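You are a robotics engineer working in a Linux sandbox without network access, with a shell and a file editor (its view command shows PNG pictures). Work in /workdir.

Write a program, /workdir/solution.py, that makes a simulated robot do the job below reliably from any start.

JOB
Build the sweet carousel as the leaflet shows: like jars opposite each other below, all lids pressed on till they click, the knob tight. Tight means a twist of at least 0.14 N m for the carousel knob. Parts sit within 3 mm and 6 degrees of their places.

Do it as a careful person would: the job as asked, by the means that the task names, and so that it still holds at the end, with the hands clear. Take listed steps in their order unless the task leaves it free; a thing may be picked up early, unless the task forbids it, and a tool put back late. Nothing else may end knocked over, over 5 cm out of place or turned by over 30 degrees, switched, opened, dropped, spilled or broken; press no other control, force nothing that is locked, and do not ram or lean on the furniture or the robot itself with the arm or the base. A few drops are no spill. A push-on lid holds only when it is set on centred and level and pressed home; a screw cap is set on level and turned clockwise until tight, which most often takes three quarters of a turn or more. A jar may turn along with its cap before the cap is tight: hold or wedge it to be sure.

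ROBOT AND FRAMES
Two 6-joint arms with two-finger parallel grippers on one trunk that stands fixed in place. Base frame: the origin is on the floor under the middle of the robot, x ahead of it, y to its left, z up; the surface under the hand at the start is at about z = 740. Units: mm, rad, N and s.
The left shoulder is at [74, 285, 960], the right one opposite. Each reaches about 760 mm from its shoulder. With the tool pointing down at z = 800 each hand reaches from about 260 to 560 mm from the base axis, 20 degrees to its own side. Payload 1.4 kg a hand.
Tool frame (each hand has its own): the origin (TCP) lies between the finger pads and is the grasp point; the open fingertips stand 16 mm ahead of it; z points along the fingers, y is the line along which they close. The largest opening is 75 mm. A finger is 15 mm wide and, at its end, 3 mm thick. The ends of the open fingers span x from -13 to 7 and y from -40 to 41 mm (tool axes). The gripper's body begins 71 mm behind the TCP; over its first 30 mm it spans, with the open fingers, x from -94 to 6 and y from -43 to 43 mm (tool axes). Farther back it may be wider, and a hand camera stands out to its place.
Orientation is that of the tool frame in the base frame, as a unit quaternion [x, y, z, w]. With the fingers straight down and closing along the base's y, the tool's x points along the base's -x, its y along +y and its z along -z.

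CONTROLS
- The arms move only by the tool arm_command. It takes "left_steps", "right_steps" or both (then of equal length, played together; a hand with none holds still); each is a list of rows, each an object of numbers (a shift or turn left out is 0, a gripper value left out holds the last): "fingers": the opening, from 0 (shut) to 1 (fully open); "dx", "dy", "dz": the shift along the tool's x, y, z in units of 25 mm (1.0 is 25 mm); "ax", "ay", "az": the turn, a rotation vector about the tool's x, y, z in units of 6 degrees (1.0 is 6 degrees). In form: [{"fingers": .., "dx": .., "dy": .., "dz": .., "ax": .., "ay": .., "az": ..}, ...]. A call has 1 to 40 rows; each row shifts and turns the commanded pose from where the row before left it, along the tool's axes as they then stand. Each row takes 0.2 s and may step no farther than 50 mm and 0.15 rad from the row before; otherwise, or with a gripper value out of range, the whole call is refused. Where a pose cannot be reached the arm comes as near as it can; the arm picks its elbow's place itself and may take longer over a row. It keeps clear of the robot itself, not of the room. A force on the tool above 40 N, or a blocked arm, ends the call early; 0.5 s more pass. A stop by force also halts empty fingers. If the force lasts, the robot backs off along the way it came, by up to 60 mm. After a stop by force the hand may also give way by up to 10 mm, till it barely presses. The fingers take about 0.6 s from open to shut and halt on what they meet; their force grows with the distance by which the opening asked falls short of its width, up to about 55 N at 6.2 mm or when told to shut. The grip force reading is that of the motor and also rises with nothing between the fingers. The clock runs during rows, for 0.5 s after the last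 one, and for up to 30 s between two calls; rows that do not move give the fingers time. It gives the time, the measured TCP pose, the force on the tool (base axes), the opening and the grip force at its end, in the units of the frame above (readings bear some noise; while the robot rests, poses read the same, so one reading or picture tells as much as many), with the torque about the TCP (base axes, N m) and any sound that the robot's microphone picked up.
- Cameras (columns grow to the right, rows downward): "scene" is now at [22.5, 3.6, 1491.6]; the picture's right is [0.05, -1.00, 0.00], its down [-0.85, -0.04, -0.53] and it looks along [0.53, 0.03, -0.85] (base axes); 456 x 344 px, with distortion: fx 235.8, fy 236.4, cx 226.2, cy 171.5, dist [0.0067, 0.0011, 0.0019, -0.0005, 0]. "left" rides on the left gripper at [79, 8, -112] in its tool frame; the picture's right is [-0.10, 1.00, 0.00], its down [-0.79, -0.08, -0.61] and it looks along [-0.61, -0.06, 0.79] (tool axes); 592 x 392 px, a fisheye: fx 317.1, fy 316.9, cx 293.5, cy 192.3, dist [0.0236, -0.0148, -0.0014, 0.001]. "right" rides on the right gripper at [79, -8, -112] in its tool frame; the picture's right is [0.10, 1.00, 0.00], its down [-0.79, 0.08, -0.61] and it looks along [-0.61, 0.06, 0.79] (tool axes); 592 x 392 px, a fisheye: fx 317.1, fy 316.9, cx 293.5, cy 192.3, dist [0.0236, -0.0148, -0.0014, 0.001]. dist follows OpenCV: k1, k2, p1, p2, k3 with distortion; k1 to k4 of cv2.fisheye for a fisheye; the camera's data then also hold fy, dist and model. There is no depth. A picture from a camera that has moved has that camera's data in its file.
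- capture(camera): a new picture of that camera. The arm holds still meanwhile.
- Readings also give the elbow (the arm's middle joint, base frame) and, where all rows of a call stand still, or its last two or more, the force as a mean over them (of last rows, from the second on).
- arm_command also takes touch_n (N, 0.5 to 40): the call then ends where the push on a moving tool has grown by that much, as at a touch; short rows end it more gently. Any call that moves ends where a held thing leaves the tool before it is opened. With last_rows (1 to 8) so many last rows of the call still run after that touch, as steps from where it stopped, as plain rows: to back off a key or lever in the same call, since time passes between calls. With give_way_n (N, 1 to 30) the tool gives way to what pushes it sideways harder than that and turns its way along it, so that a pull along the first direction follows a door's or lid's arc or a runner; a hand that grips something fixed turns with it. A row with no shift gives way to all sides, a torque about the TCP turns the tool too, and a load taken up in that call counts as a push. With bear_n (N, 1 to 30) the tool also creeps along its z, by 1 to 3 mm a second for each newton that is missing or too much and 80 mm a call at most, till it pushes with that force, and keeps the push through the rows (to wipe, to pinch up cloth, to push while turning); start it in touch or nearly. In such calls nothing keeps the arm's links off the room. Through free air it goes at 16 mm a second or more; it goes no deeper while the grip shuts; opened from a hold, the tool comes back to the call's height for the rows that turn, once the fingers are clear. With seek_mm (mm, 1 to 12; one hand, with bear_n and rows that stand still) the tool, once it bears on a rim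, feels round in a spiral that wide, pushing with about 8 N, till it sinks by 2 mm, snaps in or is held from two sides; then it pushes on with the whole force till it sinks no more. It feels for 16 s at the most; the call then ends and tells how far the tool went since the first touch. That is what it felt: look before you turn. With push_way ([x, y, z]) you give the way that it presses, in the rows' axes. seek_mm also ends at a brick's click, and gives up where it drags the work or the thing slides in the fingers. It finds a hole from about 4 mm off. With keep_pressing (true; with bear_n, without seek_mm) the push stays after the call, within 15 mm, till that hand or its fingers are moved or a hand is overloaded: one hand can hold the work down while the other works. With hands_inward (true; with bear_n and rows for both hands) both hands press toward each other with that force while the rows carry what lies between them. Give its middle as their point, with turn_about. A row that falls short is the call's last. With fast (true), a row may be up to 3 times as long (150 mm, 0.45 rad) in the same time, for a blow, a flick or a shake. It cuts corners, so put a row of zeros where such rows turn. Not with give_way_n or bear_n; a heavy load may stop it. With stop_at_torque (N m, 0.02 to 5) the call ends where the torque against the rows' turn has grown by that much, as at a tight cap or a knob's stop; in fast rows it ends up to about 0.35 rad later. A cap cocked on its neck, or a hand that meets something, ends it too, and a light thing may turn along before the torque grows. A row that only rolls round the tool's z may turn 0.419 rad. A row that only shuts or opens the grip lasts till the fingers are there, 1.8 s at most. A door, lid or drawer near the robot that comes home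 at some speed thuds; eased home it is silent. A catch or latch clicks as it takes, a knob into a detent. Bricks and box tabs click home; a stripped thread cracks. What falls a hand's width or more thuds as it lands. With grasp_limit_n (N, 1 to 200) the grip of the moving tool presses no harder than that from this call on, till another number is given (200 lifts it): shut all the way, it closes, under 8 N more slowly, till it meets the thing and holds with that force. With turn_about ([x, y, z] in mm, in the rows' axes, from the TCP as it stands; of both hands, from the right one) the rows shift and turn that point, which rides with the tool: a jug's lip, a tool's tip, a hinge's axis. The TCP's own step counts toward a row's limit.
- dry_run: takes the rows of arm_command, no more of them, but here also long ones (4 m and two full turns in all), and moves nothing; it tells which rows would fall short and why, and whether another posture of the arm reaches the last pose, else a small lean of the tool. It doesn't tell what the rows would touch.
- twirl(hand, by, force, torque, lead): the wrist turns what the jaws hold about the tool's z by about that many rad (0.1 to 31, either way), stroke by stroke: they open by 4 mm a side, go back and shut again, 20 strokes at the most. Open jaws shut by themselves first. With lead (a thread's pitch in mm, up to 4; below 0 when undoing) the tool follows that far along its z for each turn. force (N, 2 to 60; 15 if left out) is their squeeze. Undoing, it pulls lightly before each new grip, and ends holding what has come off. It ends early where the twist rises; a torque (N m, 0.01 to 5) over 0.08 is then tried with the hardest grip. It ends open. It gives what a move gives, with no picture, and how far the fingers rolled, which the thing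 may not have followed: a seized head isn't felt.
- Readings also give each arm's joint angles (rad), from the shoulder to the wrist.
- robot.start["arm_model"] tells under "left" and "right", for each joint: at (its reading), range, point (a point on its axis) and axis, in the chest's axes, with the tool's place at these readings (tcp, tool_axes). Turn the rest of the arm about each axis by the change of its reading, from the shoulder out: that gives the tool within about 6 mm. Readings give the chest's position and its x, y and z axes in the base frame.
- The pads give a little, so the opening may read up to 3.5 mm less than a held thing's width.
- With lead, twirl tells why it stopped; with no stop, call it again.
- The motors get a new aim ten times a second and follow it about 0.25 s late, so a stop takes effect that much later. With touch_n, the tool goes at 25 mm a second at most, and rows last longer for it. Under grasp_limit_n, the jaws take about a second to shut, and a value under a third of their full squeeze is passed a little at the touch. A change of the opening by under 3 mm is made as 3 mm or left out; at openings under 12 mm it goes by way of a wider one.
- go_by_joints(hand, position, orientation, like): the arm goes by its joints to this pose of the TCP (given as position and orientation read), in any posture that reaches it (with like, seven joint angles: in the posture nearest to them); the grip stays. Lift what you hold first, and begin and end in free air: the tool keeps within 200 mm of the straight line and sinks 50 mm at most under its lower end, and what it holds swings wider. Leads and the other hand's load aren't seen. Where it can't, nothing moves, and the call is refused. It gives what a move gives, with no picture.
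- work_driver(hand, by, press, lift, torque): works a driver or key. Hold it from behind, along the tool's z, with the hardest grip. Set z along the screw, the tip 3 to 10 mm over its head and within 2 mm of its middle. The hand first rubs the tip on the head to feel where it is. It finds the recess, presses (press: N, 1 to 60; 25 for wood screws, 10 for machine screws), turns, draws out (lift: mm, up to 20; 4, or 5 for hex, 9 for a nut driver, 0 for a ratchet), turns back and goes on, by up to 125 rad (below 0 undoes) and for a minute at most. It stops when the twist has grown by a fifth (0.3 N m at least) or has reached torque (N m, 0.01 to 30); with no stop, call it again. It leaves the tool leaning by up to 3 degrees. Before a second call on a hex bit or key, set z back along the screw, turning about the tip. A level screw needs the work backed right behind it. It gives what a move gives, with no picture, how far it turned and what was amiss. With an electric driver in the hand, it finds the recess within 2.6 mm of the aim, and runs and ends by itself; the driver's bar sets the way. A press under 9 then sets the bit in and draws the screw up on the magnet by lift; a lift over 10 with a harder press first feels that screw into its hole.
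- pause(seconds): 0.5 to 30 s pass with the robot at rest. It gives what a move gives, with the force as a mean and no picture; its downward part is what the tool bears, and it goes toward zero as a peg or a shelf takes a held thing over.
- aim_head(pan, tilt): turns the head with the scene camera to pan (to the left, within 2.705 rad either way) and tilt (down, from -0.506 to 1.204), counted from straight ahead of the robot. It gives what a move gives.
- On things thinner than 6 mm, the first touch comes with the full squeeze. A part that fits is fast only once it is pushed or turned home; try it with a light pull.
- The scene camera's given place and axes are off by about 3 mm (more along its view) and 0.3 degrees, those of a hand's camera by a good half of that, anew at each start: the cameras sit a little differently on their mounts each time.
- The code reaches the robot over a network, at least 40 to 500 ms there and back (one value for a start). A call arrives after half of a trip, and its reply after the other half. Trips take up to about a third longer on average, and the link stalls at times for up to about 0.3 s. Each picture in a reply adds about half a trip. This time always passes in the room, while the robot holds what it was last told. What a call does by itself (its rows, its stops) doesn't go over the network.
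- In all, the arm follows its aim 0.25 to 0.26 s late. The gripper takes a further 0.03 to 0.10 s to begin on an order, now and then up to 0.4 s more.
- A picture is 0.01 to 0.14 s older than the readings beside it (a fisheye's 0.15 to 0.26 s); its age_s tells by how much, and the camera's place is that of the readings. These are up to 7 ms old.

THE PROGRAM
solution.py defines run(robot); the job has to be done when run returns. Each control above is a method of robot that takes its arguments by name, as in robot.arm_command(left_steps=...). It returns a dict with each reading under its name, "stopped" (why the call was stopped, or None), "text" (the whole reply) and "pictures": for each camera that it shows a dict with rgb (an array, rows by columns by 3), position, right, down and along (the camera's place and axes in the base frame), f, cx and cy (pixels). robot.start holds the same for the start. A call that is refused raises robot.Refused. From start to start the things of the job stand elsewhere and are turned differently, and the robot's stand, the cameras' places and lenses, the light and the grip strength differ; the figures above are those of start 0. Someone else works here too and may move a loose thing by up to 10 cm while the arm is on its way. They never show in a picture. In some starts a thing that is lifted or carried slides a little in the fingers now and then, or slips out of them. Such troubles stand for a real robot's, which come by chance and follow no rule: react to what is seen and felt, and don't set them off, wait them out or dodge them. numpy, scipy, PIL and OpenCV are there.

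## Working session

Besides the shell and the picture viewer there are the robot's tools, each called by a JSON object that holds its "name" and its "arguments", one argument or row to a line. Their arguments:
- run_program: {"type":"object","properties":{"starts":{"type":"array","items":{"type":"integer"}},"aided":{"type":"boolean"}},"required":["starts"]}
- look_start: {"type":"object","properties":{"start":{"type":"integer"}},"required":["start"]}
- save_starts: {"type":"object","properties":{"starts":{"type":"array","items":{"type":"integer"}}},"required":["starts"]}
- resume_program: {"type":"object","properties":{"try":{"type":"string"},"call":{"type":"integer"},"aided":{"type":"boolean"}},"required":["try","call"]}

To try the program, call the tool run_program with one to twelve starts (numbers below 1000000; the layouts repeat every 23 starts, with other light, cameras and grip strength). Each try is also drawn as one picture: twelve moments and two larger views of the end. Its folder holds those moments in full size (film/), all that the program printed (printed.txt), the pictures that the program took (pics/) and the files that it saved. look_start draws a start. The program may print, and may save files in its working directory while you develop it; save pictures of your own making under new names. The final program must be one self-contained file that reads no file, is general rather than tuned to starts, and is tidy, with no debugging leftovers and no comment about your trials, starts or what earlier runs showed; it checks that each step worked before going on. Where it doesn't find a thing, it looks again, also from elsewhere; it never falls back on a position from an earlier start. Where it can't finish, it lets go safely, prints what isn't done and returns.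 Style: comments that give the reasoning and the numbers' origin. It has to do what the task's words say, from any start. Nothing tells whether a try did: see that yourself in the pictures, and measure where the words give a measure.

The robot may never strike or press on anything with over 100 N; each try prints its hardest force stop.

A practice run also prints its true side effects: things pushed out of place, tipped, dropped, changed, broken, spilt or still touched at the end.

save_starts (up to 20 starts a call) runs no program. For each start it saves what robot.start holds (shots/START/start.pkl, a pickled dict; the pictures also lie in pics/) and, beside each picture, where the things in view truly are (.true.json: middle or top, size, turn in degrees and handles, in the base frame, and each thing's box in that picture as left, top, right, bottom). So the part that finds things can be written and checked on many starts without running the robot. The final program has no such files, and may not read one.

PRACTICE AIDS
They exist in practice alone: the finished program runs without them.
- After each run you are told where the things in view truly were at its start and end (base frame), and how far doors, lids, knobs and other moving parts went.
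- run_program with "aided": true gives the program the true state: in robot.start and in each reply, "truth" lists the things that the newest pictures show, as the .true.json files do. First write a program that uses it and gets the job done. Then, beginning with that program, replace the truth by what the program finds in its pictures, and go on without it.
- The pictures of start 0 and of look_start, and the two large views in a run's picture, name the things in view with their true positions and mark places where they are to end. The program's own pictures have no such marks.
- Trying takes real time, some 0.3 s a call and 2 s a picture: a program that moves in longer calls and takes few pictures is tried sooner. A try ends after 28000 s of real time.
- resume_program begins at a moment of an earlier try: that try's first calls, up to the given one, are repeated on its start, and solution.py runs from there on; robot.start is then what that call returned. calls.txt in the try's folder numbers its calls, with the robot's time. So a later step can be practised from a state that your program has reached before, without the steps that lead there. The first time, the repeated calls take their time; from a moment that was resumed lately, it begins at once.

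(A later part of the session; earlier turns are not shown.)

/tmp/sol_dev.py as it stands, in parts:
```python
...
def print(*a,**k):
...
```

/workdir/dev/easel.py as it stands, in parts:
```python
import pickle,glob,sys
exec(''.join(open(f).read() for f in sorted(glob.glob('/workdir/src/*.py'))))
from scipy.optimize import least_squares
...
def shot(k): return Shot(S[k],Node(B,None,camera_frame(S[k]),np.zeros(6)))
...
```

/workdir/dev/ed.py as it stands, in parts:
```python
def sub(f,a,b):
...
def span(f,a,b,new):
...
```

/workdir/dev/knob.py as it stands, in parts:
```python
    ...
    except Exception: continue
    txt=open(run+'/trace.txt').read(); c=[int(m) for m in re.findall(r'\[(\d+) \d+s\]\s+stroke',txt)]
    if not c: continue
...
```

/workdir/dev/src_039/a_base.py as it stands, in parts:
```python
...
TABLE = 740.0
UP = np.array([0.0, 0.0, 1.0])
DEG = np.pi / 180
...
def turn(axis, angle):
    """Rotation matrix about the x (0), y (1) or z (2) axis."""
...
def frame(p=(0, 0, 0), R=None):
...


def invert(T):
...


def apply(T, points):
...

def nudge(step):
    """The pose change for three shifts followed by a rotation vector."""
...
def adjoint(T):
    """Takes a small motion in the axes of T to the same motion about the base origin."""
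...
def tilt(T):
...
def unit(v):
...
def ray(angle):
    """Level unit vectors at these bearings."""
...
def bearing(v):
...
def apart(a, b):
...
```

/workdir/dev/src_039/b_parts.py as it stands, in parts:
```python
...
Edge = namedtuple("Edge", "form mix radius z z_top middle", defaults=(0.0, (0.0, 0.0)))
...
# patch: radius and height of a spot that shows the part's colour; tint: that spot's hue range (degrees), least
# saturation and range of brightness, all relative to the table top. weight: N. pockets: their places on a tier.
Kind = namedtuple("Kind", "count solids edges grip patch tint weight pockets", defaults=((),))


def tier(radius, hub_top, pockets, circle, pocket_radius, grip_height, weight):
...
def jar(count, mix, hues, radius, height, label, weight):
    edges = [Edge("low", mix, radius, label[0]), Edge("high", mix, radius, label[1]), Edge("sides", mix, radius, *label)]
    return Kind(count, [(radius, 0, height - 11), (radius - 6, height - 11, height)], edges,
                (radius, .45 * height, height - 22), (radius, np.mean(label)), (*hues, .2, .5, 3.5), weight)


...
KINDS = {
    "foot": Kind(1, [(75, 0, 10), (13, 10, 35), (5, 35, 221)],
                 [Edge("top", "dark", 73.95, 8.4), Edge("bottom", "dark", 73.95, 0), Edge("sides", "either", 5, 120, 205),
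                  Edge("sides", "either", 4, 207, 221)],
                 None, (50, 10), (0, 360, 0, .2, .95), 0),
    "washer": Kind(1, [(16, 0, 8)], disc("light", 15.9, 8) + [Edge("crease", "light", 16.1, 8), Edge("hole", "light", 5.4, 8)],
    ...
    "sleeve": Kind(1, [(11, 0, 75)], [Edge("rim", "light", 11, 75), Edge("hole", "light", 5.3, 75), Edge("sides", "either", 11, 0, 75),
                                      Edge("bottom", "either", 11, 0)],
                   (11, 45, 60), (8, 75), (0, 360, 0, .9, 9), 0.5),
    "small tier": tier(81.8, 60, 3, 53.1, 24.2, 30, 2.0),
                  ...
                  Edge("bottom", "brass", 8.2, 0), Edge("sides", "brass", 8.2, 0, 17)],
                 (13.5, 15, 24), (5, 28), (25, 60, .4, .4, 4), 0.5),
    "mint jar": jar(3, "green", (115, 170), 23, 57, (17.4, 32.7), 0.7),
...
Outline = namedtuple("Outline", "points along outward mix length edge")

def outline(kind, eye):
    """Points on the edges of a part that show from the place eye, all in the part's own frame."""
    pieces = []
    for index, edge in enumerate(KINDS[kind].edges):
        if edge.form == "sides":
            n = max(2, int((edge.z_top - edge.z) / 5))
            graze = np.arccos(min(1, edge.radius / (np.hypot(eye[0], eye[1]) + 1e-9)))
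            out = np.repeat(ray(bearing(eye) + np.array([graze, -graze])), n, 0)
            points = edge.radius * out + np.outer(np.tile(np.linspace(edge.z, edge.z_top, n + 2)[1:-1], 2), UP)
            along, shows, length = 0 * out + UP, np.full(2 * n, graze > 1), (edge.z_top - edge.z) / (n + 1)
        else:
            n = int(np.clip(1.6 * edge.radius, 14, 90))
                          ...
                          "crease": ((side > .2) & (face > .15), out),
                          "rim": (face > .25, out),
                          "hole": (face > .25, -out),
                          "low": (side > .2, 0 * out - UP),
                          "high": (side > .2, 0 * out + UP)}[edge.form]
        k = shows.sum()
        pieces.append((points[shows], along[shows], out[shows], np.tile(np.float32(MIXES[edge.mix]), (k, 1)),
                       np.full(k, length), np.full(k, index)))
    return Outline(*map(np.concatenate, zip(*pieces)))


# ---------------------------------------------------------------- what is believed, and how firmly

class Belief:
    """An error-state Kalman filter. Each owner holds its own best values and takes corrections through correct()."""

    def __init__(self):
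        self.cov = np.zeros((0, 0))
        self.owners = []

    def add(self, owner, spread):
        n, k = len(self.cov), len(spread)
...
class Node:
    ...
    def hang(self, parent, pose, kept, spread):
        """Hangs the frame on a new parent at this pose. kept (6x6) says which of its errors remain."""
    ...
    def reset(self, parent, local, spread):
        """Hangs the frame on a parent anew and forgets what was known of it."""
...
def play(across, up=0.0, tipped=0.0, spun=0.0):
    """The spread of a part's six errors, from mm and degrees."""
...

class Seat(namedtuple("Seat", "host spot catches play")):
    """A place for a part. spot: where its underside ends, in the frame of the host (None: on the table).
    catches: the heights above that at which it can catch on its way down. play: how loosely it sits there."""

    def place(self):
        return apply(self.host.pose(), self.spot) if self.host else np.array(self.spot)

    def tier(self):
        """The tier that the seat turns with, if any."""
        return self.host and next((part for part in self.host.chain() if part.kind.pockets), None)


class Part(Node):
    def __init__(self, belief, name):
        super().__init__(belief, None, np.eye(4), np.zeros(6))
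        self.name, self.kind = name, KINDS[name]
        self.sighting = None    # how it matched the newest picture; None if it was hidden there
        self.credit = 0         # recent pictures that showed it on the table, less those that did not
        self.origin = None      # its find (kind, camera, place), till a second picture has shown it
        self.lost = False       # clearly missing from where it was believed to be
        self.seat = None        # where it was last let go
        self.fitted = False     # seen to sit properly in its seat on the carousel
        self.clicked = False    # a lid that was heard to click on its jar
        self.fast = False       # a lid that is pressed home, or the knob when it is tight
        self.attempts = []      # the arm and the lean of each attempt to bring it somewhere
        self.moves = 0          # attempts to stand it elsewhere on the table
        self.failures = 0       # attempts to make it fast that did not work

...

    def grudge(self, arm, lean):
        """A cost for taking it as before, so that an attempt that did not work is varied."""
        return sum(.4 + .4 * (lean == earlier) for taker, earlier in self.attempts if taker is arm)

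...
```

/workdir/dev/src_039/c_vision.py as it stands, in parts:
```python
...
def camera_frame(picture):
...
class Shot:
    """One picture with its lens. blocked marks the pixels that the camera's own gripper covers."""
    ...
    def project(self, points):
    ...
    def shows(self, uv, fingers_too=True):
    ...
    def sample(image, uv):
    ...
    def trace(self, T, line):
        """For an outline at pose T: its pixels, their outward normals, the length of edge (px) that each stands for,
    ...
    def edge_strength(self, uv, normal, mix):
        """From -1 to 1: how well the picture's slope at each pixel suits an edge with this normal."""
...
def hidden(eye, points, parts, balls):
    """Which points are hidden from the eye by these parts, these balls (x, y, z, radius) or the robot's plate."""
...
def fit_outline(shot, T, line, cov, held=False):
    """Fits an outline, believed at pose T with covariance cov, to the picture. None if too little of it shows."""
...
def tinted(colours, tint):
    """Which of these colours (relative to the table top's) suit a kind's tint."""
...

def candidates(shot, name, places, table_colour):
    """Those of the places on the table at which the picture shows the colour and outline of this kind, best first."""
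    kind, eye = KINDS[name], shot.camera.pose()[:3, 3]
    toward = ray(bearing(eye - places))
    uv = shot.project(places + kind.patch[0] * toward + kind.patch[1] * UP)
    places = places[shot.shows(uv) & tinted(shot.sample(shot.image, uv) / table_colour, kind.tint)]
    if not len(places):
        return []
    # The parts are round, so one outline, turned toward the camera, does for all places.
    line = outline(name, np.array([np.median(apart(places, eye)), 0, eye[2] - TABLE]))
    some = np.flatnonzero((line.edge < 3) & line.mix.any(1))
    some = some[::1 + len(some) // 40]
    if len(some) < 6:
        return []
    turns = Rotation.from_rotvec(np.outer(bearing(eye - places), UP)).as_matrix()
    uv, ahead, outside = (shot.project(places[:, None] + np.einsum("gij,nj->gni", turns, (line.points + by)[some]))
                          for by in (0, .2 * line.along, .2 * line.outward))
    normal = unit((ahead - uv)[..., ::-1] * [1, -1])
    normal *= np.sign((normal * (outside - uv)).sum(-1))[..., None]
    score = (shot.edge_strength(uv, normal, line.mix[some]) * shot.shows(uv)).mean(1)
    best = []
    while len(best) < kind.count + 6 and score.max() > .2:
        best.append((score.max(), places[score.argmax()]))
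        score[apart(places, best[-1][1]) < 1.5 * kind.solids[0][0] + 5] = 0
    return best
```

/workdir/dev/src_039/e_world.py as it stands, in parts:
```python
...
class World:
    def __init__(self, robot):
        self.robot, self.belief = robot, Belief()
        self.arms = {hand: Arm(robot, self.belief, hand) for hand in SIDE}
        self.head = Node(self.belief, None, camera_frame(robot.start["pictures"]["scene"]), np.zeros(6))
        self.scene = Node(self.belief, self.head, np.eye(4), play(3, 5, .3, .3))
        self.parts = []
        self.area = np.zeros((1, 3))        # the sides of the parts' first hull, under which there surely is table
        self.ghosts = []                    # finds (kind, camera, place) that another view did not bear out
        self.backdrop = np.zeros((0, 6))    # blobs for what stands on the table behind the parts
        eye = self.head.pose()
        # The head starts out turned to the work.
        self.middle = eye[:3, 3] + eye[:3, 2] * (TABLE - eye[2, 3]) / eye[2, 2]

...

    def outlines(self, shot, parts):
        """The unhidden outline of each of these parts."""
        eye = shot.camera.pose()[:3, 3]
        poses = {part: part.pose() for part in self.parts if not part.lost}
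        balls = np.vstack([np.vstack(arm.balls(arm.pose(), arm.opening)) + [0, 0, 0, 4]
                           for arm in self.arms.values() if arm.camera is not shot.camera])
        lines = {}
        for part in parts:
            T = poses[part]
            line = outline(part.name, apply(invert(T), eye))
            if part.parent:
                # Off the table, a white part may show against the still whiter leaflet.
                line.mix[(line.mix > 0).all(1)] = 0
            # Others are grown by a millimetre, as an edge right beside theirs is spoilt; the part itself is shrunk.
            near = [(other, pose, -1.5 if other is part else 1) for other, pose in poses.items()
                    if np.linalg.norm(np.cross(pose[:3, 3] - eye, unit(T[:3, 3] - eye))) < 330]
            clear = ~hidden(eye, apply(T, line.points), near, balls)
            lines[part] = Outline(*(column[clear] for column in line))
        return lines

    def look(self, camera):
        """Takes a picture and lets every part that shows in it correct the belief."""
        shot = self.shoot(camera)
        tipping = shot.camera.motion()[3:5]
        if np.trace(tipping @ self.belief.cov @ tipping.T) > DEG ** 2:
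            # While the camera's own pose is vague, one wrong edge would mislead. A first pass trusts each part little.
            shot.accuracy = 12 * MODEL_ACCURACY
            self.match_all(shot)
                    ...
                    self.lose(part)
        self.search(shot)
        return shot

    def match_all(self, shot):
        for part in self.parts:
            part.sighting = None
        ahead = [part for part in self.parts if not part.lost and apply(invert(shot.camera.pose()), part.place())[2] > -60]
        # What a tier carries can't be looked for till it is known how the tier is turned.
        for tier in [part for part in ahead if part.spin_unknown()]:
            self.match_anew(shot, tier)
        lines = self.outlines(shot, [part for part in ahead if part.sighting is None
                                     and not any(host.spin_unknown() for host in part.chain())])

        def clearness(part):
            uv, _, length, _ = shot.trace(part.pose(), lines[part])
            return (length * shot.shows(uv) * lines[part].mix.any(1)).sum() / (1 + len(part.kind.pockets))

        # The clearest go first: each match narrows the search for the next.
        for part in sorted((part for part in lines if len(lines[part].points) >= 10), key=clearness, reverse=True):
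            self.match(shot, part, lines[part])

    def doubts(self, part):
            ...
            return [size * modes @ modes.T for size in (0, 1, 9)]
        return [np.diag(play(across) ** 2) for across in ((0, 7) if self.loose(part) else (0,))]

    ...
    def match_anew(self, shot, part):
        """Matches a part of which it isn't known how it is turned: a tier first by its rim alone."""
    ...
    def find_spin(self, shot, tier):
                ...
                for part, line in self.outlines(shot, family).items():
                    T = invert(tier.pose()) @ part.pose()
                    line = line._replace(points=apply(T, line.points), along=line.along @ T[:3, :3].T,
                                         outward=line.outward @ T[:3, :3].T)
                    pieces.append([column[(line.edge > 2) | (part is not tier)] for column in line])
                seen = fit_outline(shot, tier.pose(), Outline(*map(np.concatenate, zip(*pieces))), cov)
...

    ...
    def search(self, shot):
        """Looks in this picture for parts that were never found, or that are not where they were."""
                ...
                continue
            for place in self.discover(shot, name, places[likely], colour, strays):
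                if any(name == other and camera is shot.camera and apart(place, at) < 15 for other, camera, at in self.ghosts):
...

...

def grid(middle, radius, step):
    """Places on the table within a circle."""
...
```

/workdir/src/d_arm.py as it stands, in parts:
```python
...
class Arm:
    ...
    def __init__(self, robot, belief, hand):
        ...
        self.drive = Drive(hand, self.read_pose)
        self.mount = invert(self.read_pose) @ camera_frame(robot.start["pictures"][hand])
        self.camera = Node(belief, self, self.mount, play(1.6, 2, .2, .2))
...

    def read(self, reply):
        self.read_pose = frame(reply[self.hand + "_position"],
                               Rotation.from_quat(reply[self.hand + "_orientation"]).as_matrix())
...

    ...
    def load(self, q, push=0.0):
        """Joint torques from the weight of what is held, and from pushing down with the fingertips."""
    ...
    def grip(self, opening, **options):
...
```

View /workdir/runs/039_start45/film.png

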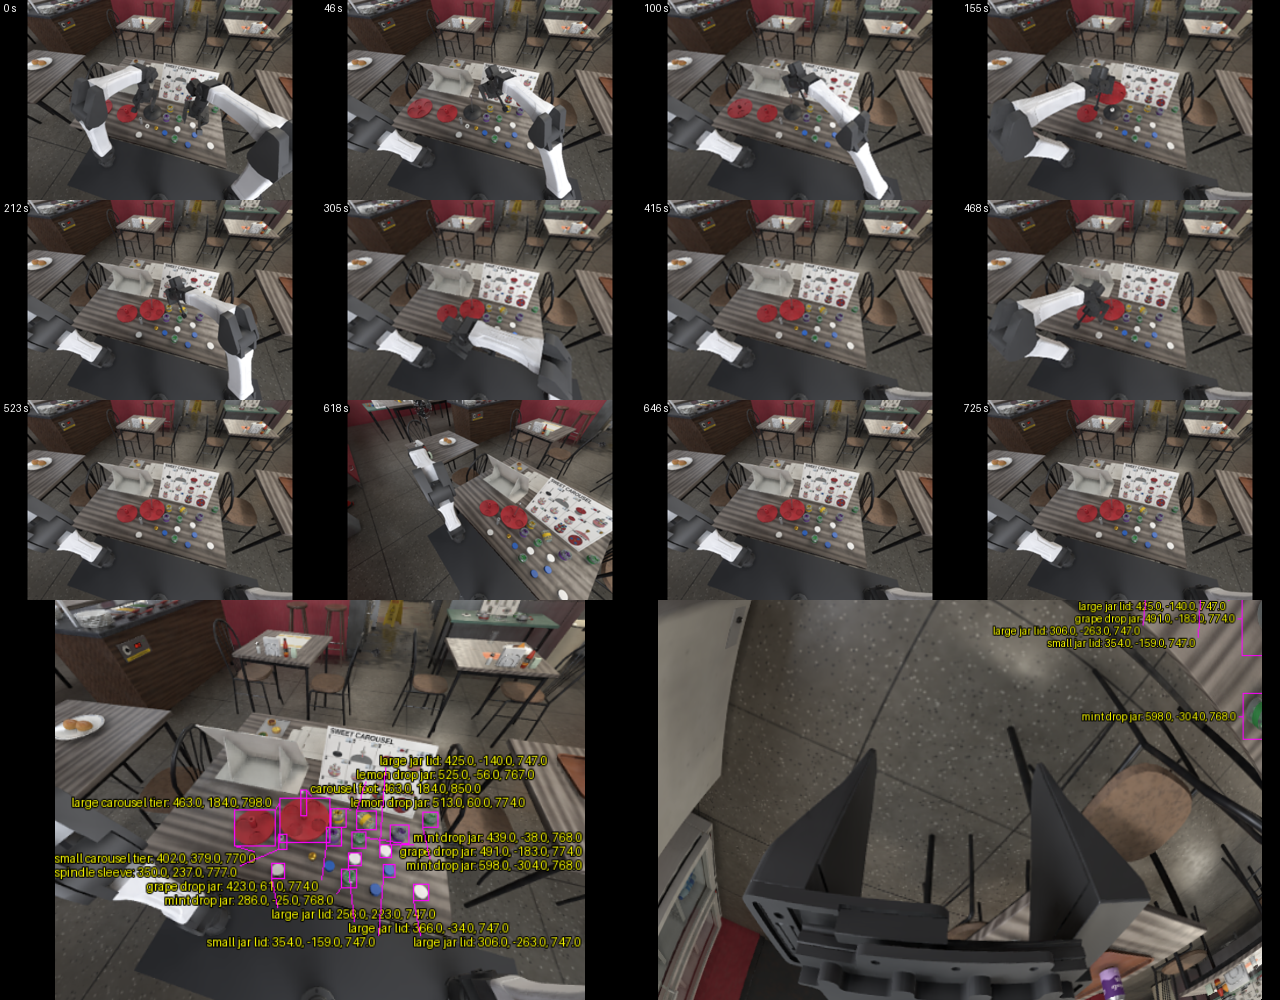

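```bash
cd /workdir; cat > dev/lying.py <<'EOF'
import pickle,glob,sys,cv2,numpy as np
exec(''.join(open(f).read() for f in sorted(glob.glob('/workdir/src/*.py'))))
run,name,a,b=sys.argv[1],sys.argv[2],int(sys.argv[3]),int(sys.argv[4])
L=pickle.load(open(f'/workdir/runs/{run}/log.pkl','rb')); ims=[]; last=None
for i,(n,k,r) in enumerate(L):
    if a<=i<=b and n=='capture':
        for t in r.get('truth') or []:
            if name in t['name'] and t['tilt']>30:
                if last is None: print(t)
                last=t
        if last is None: continue
        pic=r['pictures'][k['camera']]
        class C:
            def pose(s): return camera_frame(pic)
        sh=Shot(pic,C()); uv=sh.project(np.array([last['centre']],float))[0]; d=np.linalg.norm(pic['position']-np.array(last['centre']))
        if sh.shows(uv[None])[0]:
            w=int(pic['f']*75/d); im=cv2.getRectSubPix(pic['rgb'][...,::-1].copy(),(2*w,2*w),tuple(map(float,uv)))
            if k['camera']!='scene': im=im[::-1,::-1]
            im=cv2.resize(im,(220,220),interpolation=cv2.INTER_CUBIC); cv2.putText(im,'%d %s %d'%(i,k['camera'],d),(2,12),0,.4,(0,255,255)); ims.append(im)
ims=ims[:12]
while len(ims)%6: ims.append(ims[0]*0)
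cv2.imwrite(sys.argv[5],np.vstack([np.hstack(ims[i:i+6]) for i in range(0,len(ims),6)]))
EOF
python dev/lying.py 039_start45 lemon 73 125 v/a.png; python dev/lying.py 039_start11 knob 349 440 v/b.png; python -c "
import cv2,numpy as np
cv2.imwrite('v/a.png',np.vstack([cv2.imread('v/a.png'),cv2.imread('v/b.png')]))"
```

```text
{'name': 'lemon drop jar', 'centre': [525.0, -56.0, 767.0], 'size': [54.0, 54.0, 69.0], 'yaw': -39.0, 'tilt': 90, 'foot_top_z': [735.0, 799.0]}
{'name': 'carousel knob', 'centre': [319.0, 241.0, 753.0], 'size': [28.0, 28.0, 33.0], 'yaw': -164.0, 'tilt': 73, 'foot_top_z': [730.0, 776.0]}
```

View /workdir/v/a.png

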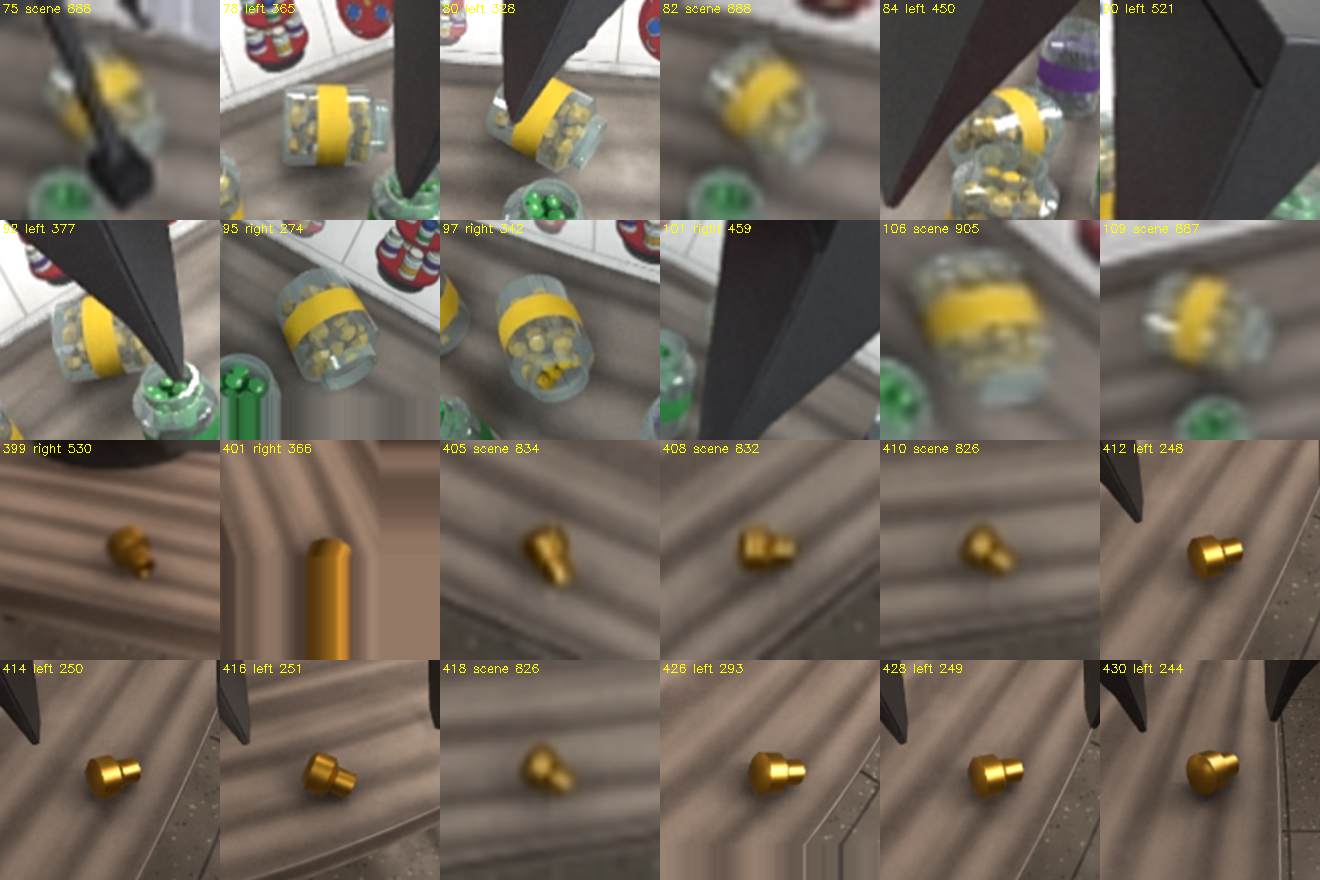

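```bash
cd /workdir; for f in runs/0[2-3]*/trace.txt; do awk -v f=$f '/\] bring/{b=$4" "$5" "$6" "$7" "$8} /TEXT.*held thing left/{print f, $1, b, $6,$7; s=1; next} s==1&&/lose/{print "    ",$0; s=2} s==2&&/\] (bring|PRINT G)/{print "    ",substr($0,1,60); s=0}' $f; done | sed 's/  */ /g; s/runs\///; s/\/trace.txt//' ; ls runs/0[2-3]*/trace.txt | wc -l; grep -l "Done the blue" runs/0[2-3]*/trace.txt | wc -l
```

```text
030_start2 [43 left lt0[394 436 740] 56 row 6
 [44 128s] lose lt0[386 432 788]
 [47 133s] bring left lt0[379 432 740] 56 seat[496 86 783]
030_start2 [80 left lj1[336 -34 740] 38 row 8
 [85 223s] lose lj1[400 420 773]
 [100 263s] bring left gj0[ 451 -139 740] 38 seat[432 86 78
037_start13 [535 row 4
038_start17 [158 right lj0[ 578 -133 740] row 7
 [159 439s] lose lj0[ 568 -133 804]
 [162 443s] bring right lj0[ 568 -135 740] 44 seat[519 74 7
038_start22 [27 left ww0[351 199 740] 60 row 2
 [40 191s] PRINT Trying again, as the fingers closed to 18 mm on the washer.
 [40 191s] bring right ww0[362 206 740] 60 seat[467 185 775]
039_start11 [155 left gj0[660 114 740] 38 row 6
 [156 395s] lose gj0[652 117 799]
 [159 399s] bring left gj0[650 118 740] 44 seat[343 452 789]
039_start11 [348 left kk0[342 324 740] 38 row 5
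 [350 828s] lose kk0[327 328 870]
 [369 875s] bring left kk0[315 250 740] 32 seat[403 475 957]
039_start14 [405 right kk0[729 -14 740] 72 row 7
 [407 908s] lose kk0[691 -58 897]
 [421 949s] bring right kk0[709 -46 740] 53 seat[497 -14 957]
039_start14 [531 right mj0[ 379 -471 740] row 5
 [532 1293s] lose mj0[ 372 -462 793]
 [537 1299s] bring right mj2[ 514 -255 740] 38 seat[449 -36 
039_start45 [72 right lj0[551 -89 740] 38 row 11
 [74 212s] lose lj0[480 57 861]
 [250 725s] PRINT GIVING UP can't find the lemon jar
49
27
```

```bash
cd /workdir; cat > /tmp/e2.py <<'EOF'
from ed import *
# ---- parts
f='src/b_parts.py'
sub(f,'''# saturation and range of brightness, all relative to the table top. weight: N. pockets: their places on a tier.
Kind = namedtuple("Kind", "count solids edges grip patch tint weight pockets", defaults=((),))
''','''# saturation and range of brightness, all relative to the table top. weight: N. pockets: their places on a tier.
# toppled: the tilt at which it comes to lie if it falls over, give or take (degrees). glass: a jar's faint edges.
Kind = namedtuple("Kind", "count solids edges grip patch tint weight pockets toppled glass", defaults=((), (), ()))
''')
sub(f,'''    return Kind(count, [(radius, 0, height - 11), (radius - 6, height - 11, height)], edges,
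                (radius, .45 * height, height - 22), (radius, np.mean(label)), (*hues, .2, .5, 3.5), weight)
''','''    glass = [Edge("bottom", "either", radius - 1, 0), Edge("sides", "either", radius - 8, height - 10, height),
             Edge("top", "either", radius - 8, height)]
    return Kind(count, [(radius, 0, height - 11), (radius - 6, height - 11, height)], edges,
                (radius, .45 * height, height - 22), (radius, np.mean(label)), (*hues, .2, .5, 3.5), weight,
                toppled=(90, 1), glass=glass)
''')
sub(f,'''Edge("bottom", "either", 11, 0)],
                   (11, 45, 60), (8, 75), (0, 360, 0, .9, 9), 0.5),''','''Edge("bottom", "either", 11, 0)],
                   (11, 45, 60), (8, 75), (0, 360, 0, .9, 9), 0.5, toppled=(90, 1)),''')
sub(f,'''(25, 60, .4, .4, 4), 0.5),''','''(25, 60, .4, .4, 4), 0.5, toppled=(80, 7)),''')
sub(f,'''def outline(kind, eye):
    """Points on the edges of a part that show from the place eye, all in the part's own frame."""
    pieces = []
    for index, edge in enumerate(KINDS[kind].edges):''','''def outline(edges, eye):
    """Points on these edges of a part that show from the place eye, all in the part's own frame."""
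    pieces = []
    for index, edge in enumerate(edges):''')
sub(f,'''    return Outline(*map(np.concatenate, zip(*pieces)))

''','''    return Outline(*map(np.concatenate, zip(*pieces)))


def moved(line, T):
    return line._replace(points=apply(T, line.points), along=line.along @ T[:3, :3].T, outward=line.outward @ T[:3, :3].T)


def tipped(kind, angle):
    """The pose of a part that touches the table, tipped toward x by this angle, in a frame under its coloured part."""
    depth = max(radius * abs(np.sin(angle)) - z * np.cos(angle) for radius, *ends in kind.solids for z in ends)
    return frame([-min(kind.patch[1], .75 * kind.solids[-1][2]) * np.sin(angle), 0, depth], turn(1, angle))

''')
sub(f,'''class Seat(namedtuple("Seat", "host spot catches play")):
    """A place for a part. spot: where its underside ends, in the frame of the host (None: on the table).
    catches: the heights above that at which it can catch on its way down. play: how loosely it sits there."""
''','''class Seat(namedtuple("Seat", "host spot catches play tip", defaults=(0.0,))):
    """A place for a part. spot: where its underside ends, in the frame of the host (None: on the table).
    catches: the heights above that at which it can catch on its way down. play: how loosely it sits there.
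    tip: how far the part is still tipped away from the wrist when it is let go."""
''')
sub(f,'''        self.seat = None        # where it was last let go
''','''        self.way_round = 0.0    # for a lying jar, the evidence that its top is at the end where it is believed to be
        self.seat = None        # where it was last let go
''')
sub(f,'''    def grudge(self''','''    def lies(self):
        return self.parent is None and tilt(self.local) > 45 * DEG

    def table_play(self, across):
        """The spread of its errors after a shift on the table. The x axis of a lying part points down."""
        return np.array([0, 1, 1, DEG, 0, 0]) * across if self.lies() else play(across)

    def grudge(self''')

# ---- vision
f='src/c_vision.py'
span(f,'def candidates(shot',None,'''def candidates(shot, kind, places, table_colour, toppled):
    """Poses at these places on the table in which the picture shows a kind's colour and outline, with their scores."""
    eye = shot.camera.place()
    out, up = (0, 1.8 * kind.grip[0]) if toppled else kind.patch
    uv = shot.project(places + out * ray(bearing(eye - places)) + up * UP)
    places = places[shot.shows(uv) & tinted(shot.sample(shot.image, uv) / table_colour, kind.tint)]
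    if not len(places):
        return []
    # The parts are round, so one outline, turned toward the camera, does for all places. One that has fallen over
    # needs an outline for each way in which it may point.
    stances = [frame(R=turn(2, angle * DEG)) @ tipped(kind, kind.toppled[0] * DEG)
               for angle in range(0, 360, 15)] if toppled else [np.eye(4)]
    turns = Rotation.from_rotvec(np.outer(bearing(eye - places), UP)).as_matrix()
    scores = np.zeros((len(places), len(stances)))
    for i, T in enumerate(stances):
        line = moved(outline(kind.edges, apply(invert(T), [np.median(apart(places, eye)), 0, eye[2] - TABLE])), T)
        some = np.flatnonzero(toppled | (line.edge < 3) & line.mix.any(1))
        some = some[::1 + len(some) // 40]
        if len(some) >= 6:
            uv, ahead, outside = (shot.project(places[:, None] + np.einsum("gij,nj->gni", turns, (line.points + by)[some]))
                                  for by in (0, .2 * line.along, .2 * line.outward))
            normal = unit((ahead - uv)[..., ::-1] * [1, -1])
            normal *= np.sign((normal * (outside - uv)).sum(-1))[..., None]
            scores[:, i] = (shot.edge_strength(uv, normal, line.mix[some]) * shot.shows(uv)).mean(1)
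    best = []
    while len(best) < kind.count + 6 and scores.max() > .3:
        g, i = np.unravel_index(scores.argmax(), scores.shape)
        best.append((scores[g, i], places[g], frame(places[g], turns[g]) @ stances[i]))
        scores[apart(places, places[g]) < 1.5 * kind.solids[0][0] + 5] = 0
    return best
''')

# ---- world
f='src/e_world.py'
sub(f,'''        self.ghosts = []                    # finds (kind, camera, place) that another view did not bear out
''','''        self.ghosts = []                    # finds (kind, camera, pose) that another view did not bear out
        self.upset = False                  # whether anything has happened that may have toppled a part
''')
sub(f,'''    def outlines(self, shot, parts):
        """The unhidden outline of each of these parts."""''','''    def outlines(self, shot, parts, edges=None):
        """The unhidden outline of each of these parts, or of other edges of theirs."""''')
sub(f,'outline(part.name, apply(invert(T), eye))','outline(edges or part.kind.edges, apply(invert(T), eye))')
sub(f,'''        self.search(shot)
        return shot
''','''        self.search(shot)
        for part in self.parts:
            if part.kind.glass and part.lies() and self.seen(part) and camera != "scene":
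                self.tell_ends(shot, part)
        return shot

    def tell_ends(self, shot, jar):
        """A lying jar's label looks the same either way round. The glass tells at which end the neck is."""
        swap = frame([0, 0, 2 * jar.kind.patch[1]], turn(0, np.pi))
        for sign in (1, -1):
            line = self.outlines(shot, [jar], jar.kind.glass)[jar]
            uv, normal, length, _ = shot.trace(jar.pose(), line)
            shows = shot.shows(uv)
            if shows.any():
                jar.way_round += sign * length[shows] @ shot.edge_strength(uv[shows], normal[shows], line.mix[shows])
            jar.local = jar.local @ swap
        if jar.way_round < 0:
            jar.hang(None, jar.local @ swap, adjoint(swap), np.zeros(6))
            jar.way_round *= -1
''')
sub(f,'[np.diag(play(across) ** 2) for across in','[np.diag(part.table_play(across) ** 2) for across in')
sub(f,'''                    T = invert(tier.pose()) @ part.pose()
                    line = line._replace(points=apply(T, line.points), along=line.along @ T[:3, :3].T,
                                         outward=line.outward @ T[:3, :3].T)
''','''                    line = moved(line, invert(tier.pose()) @ part.pose())
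''')
span(f,'            for place in self.discover(','def grid(','''            found = self.discover(shot, KINDS[name], places[likely], colour, strays)
            if self.upset and KINDS[name].toppled:
                # What falls over comes to rest within a few hands' widths.
                near = np.any([apart(places, part.place()) < 280 for part in strays], 0)
                found += self.discover(shot, KINDS[name], places[likely & near], colour, strays, toppled=True)
            taken = []
            for _, T in sorted(found, key=lambda entry: -entry[0]):
                place = T[:3, 3]
                if any(apart(place, at) < 45 and abs(T[2, 2] - up) > .5 for at, up in taken) or any(
                        name == other and camera is shot.camera and abs(T - pose)[:3, 2:].dot([20, 1]).max() < 15
                        for other, camera, pose in self.ghosts):
                    continue
                nearest = min(strays, key=lambda part: apart(part.place(), place), default=None)
                if nearest and (apart(nearest.place(), place) < 125 or not unknown and nearest.lost):
                    strays.remove(nearest)
                elif unknown:
                    nearest, unknown = self.add(name), unknown - 1
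                else:
                    continue
                taken.append((place, T[2, 2]))
                nearest.reset(None, T, 2 * first_doubt(nearest.kind, T))
                nearest.lost, nearest.credit, nearest.origin, nearest.way_round = False, 1, (name, shot.camera, T), 0.0
                self.match_anew(shot, nearest)

    def discover(self, shot, kind, places, colour, strays, toppled=False):
        """Poses in which the picture shows a part of this kind that no known part accounts for, each with a score."""
        eye = shot.camera.place()
        known = [(part, part.pose(), 1) for part in self.parts if not part.lost and part not in strays]
        found = []
        for score, place, T in candidates(shot, kind, places, colour, toppled):
            patch = apply(T, [kind.patch[0] * (not toppled), 0, kind.patch[1]])
            if hidden(eye, eye + (1 if toppled else 2) * (patch - eye)[None], known, np.zeros((0, 4)))[0] or any(
                    pose[2, 3] < TABLE + 20 and apart(pose[:3, 3], place) < part.kind.solids[0][0] + kind.solids[0][0] - 6
                    for part, pose, _ in known):
                continue
            # A thing that stands on the table has table around it, unlike a drawing on the leaflet.
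            uv = shot.project(place + (kind.solids[0][0] + 16 + 20 * toppled) * ray(np.arange(24) * 15 * DEG))
            around = tinted(shot.sample(shot.image, uv) / colour, (0, 360, 0, .5, 1.6)).mean()
            line = outline(kind.edges, apply(invert(T), eye))
            used = (toppled | (line.edge < 3)) & ~hidden(eye, apply(T, line.points), known, np.zeros((0, 4)))
            doubt = first_doubt(kind, T) * [1, 1, 1, 1, 1, 0] + (not toppled) * play(0, .5)
            seen = fit_outline(shot, T, Outline(*(column[used] for column in line)), np.diag(doubt ** 2))
            if seen and seen.share > .6 and around > .4:
                # A lying part has more ways to fit by chance, which is counted against it.
                found.append((score + seen.share + around / 2 - .1 * toppled, T @ nudge(seen.step * (toppled | (np.arange(6) < 2)))))
        return found


def first_doubt(kind, T):
    """How far off a part may be from the pose in which the search has come upon it."""
    if tilt(T) > 45 * DEG:
        return np.array([kind.toppled[1] / 10, 3, 3, 6 * DEG, kind.toppled[1] / 2 * DEG, 0])
    return play(3, spun=20 * bool(kind.pockets))


''')
sub('src/b_parts.py','# its find (kind, camera, place), till','# its find (kind, camera, pose), till')
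EOF
PYTHONPATH=dev python /tmp/e2.py; ./build.sh
```

```text
2217 solution.py
```

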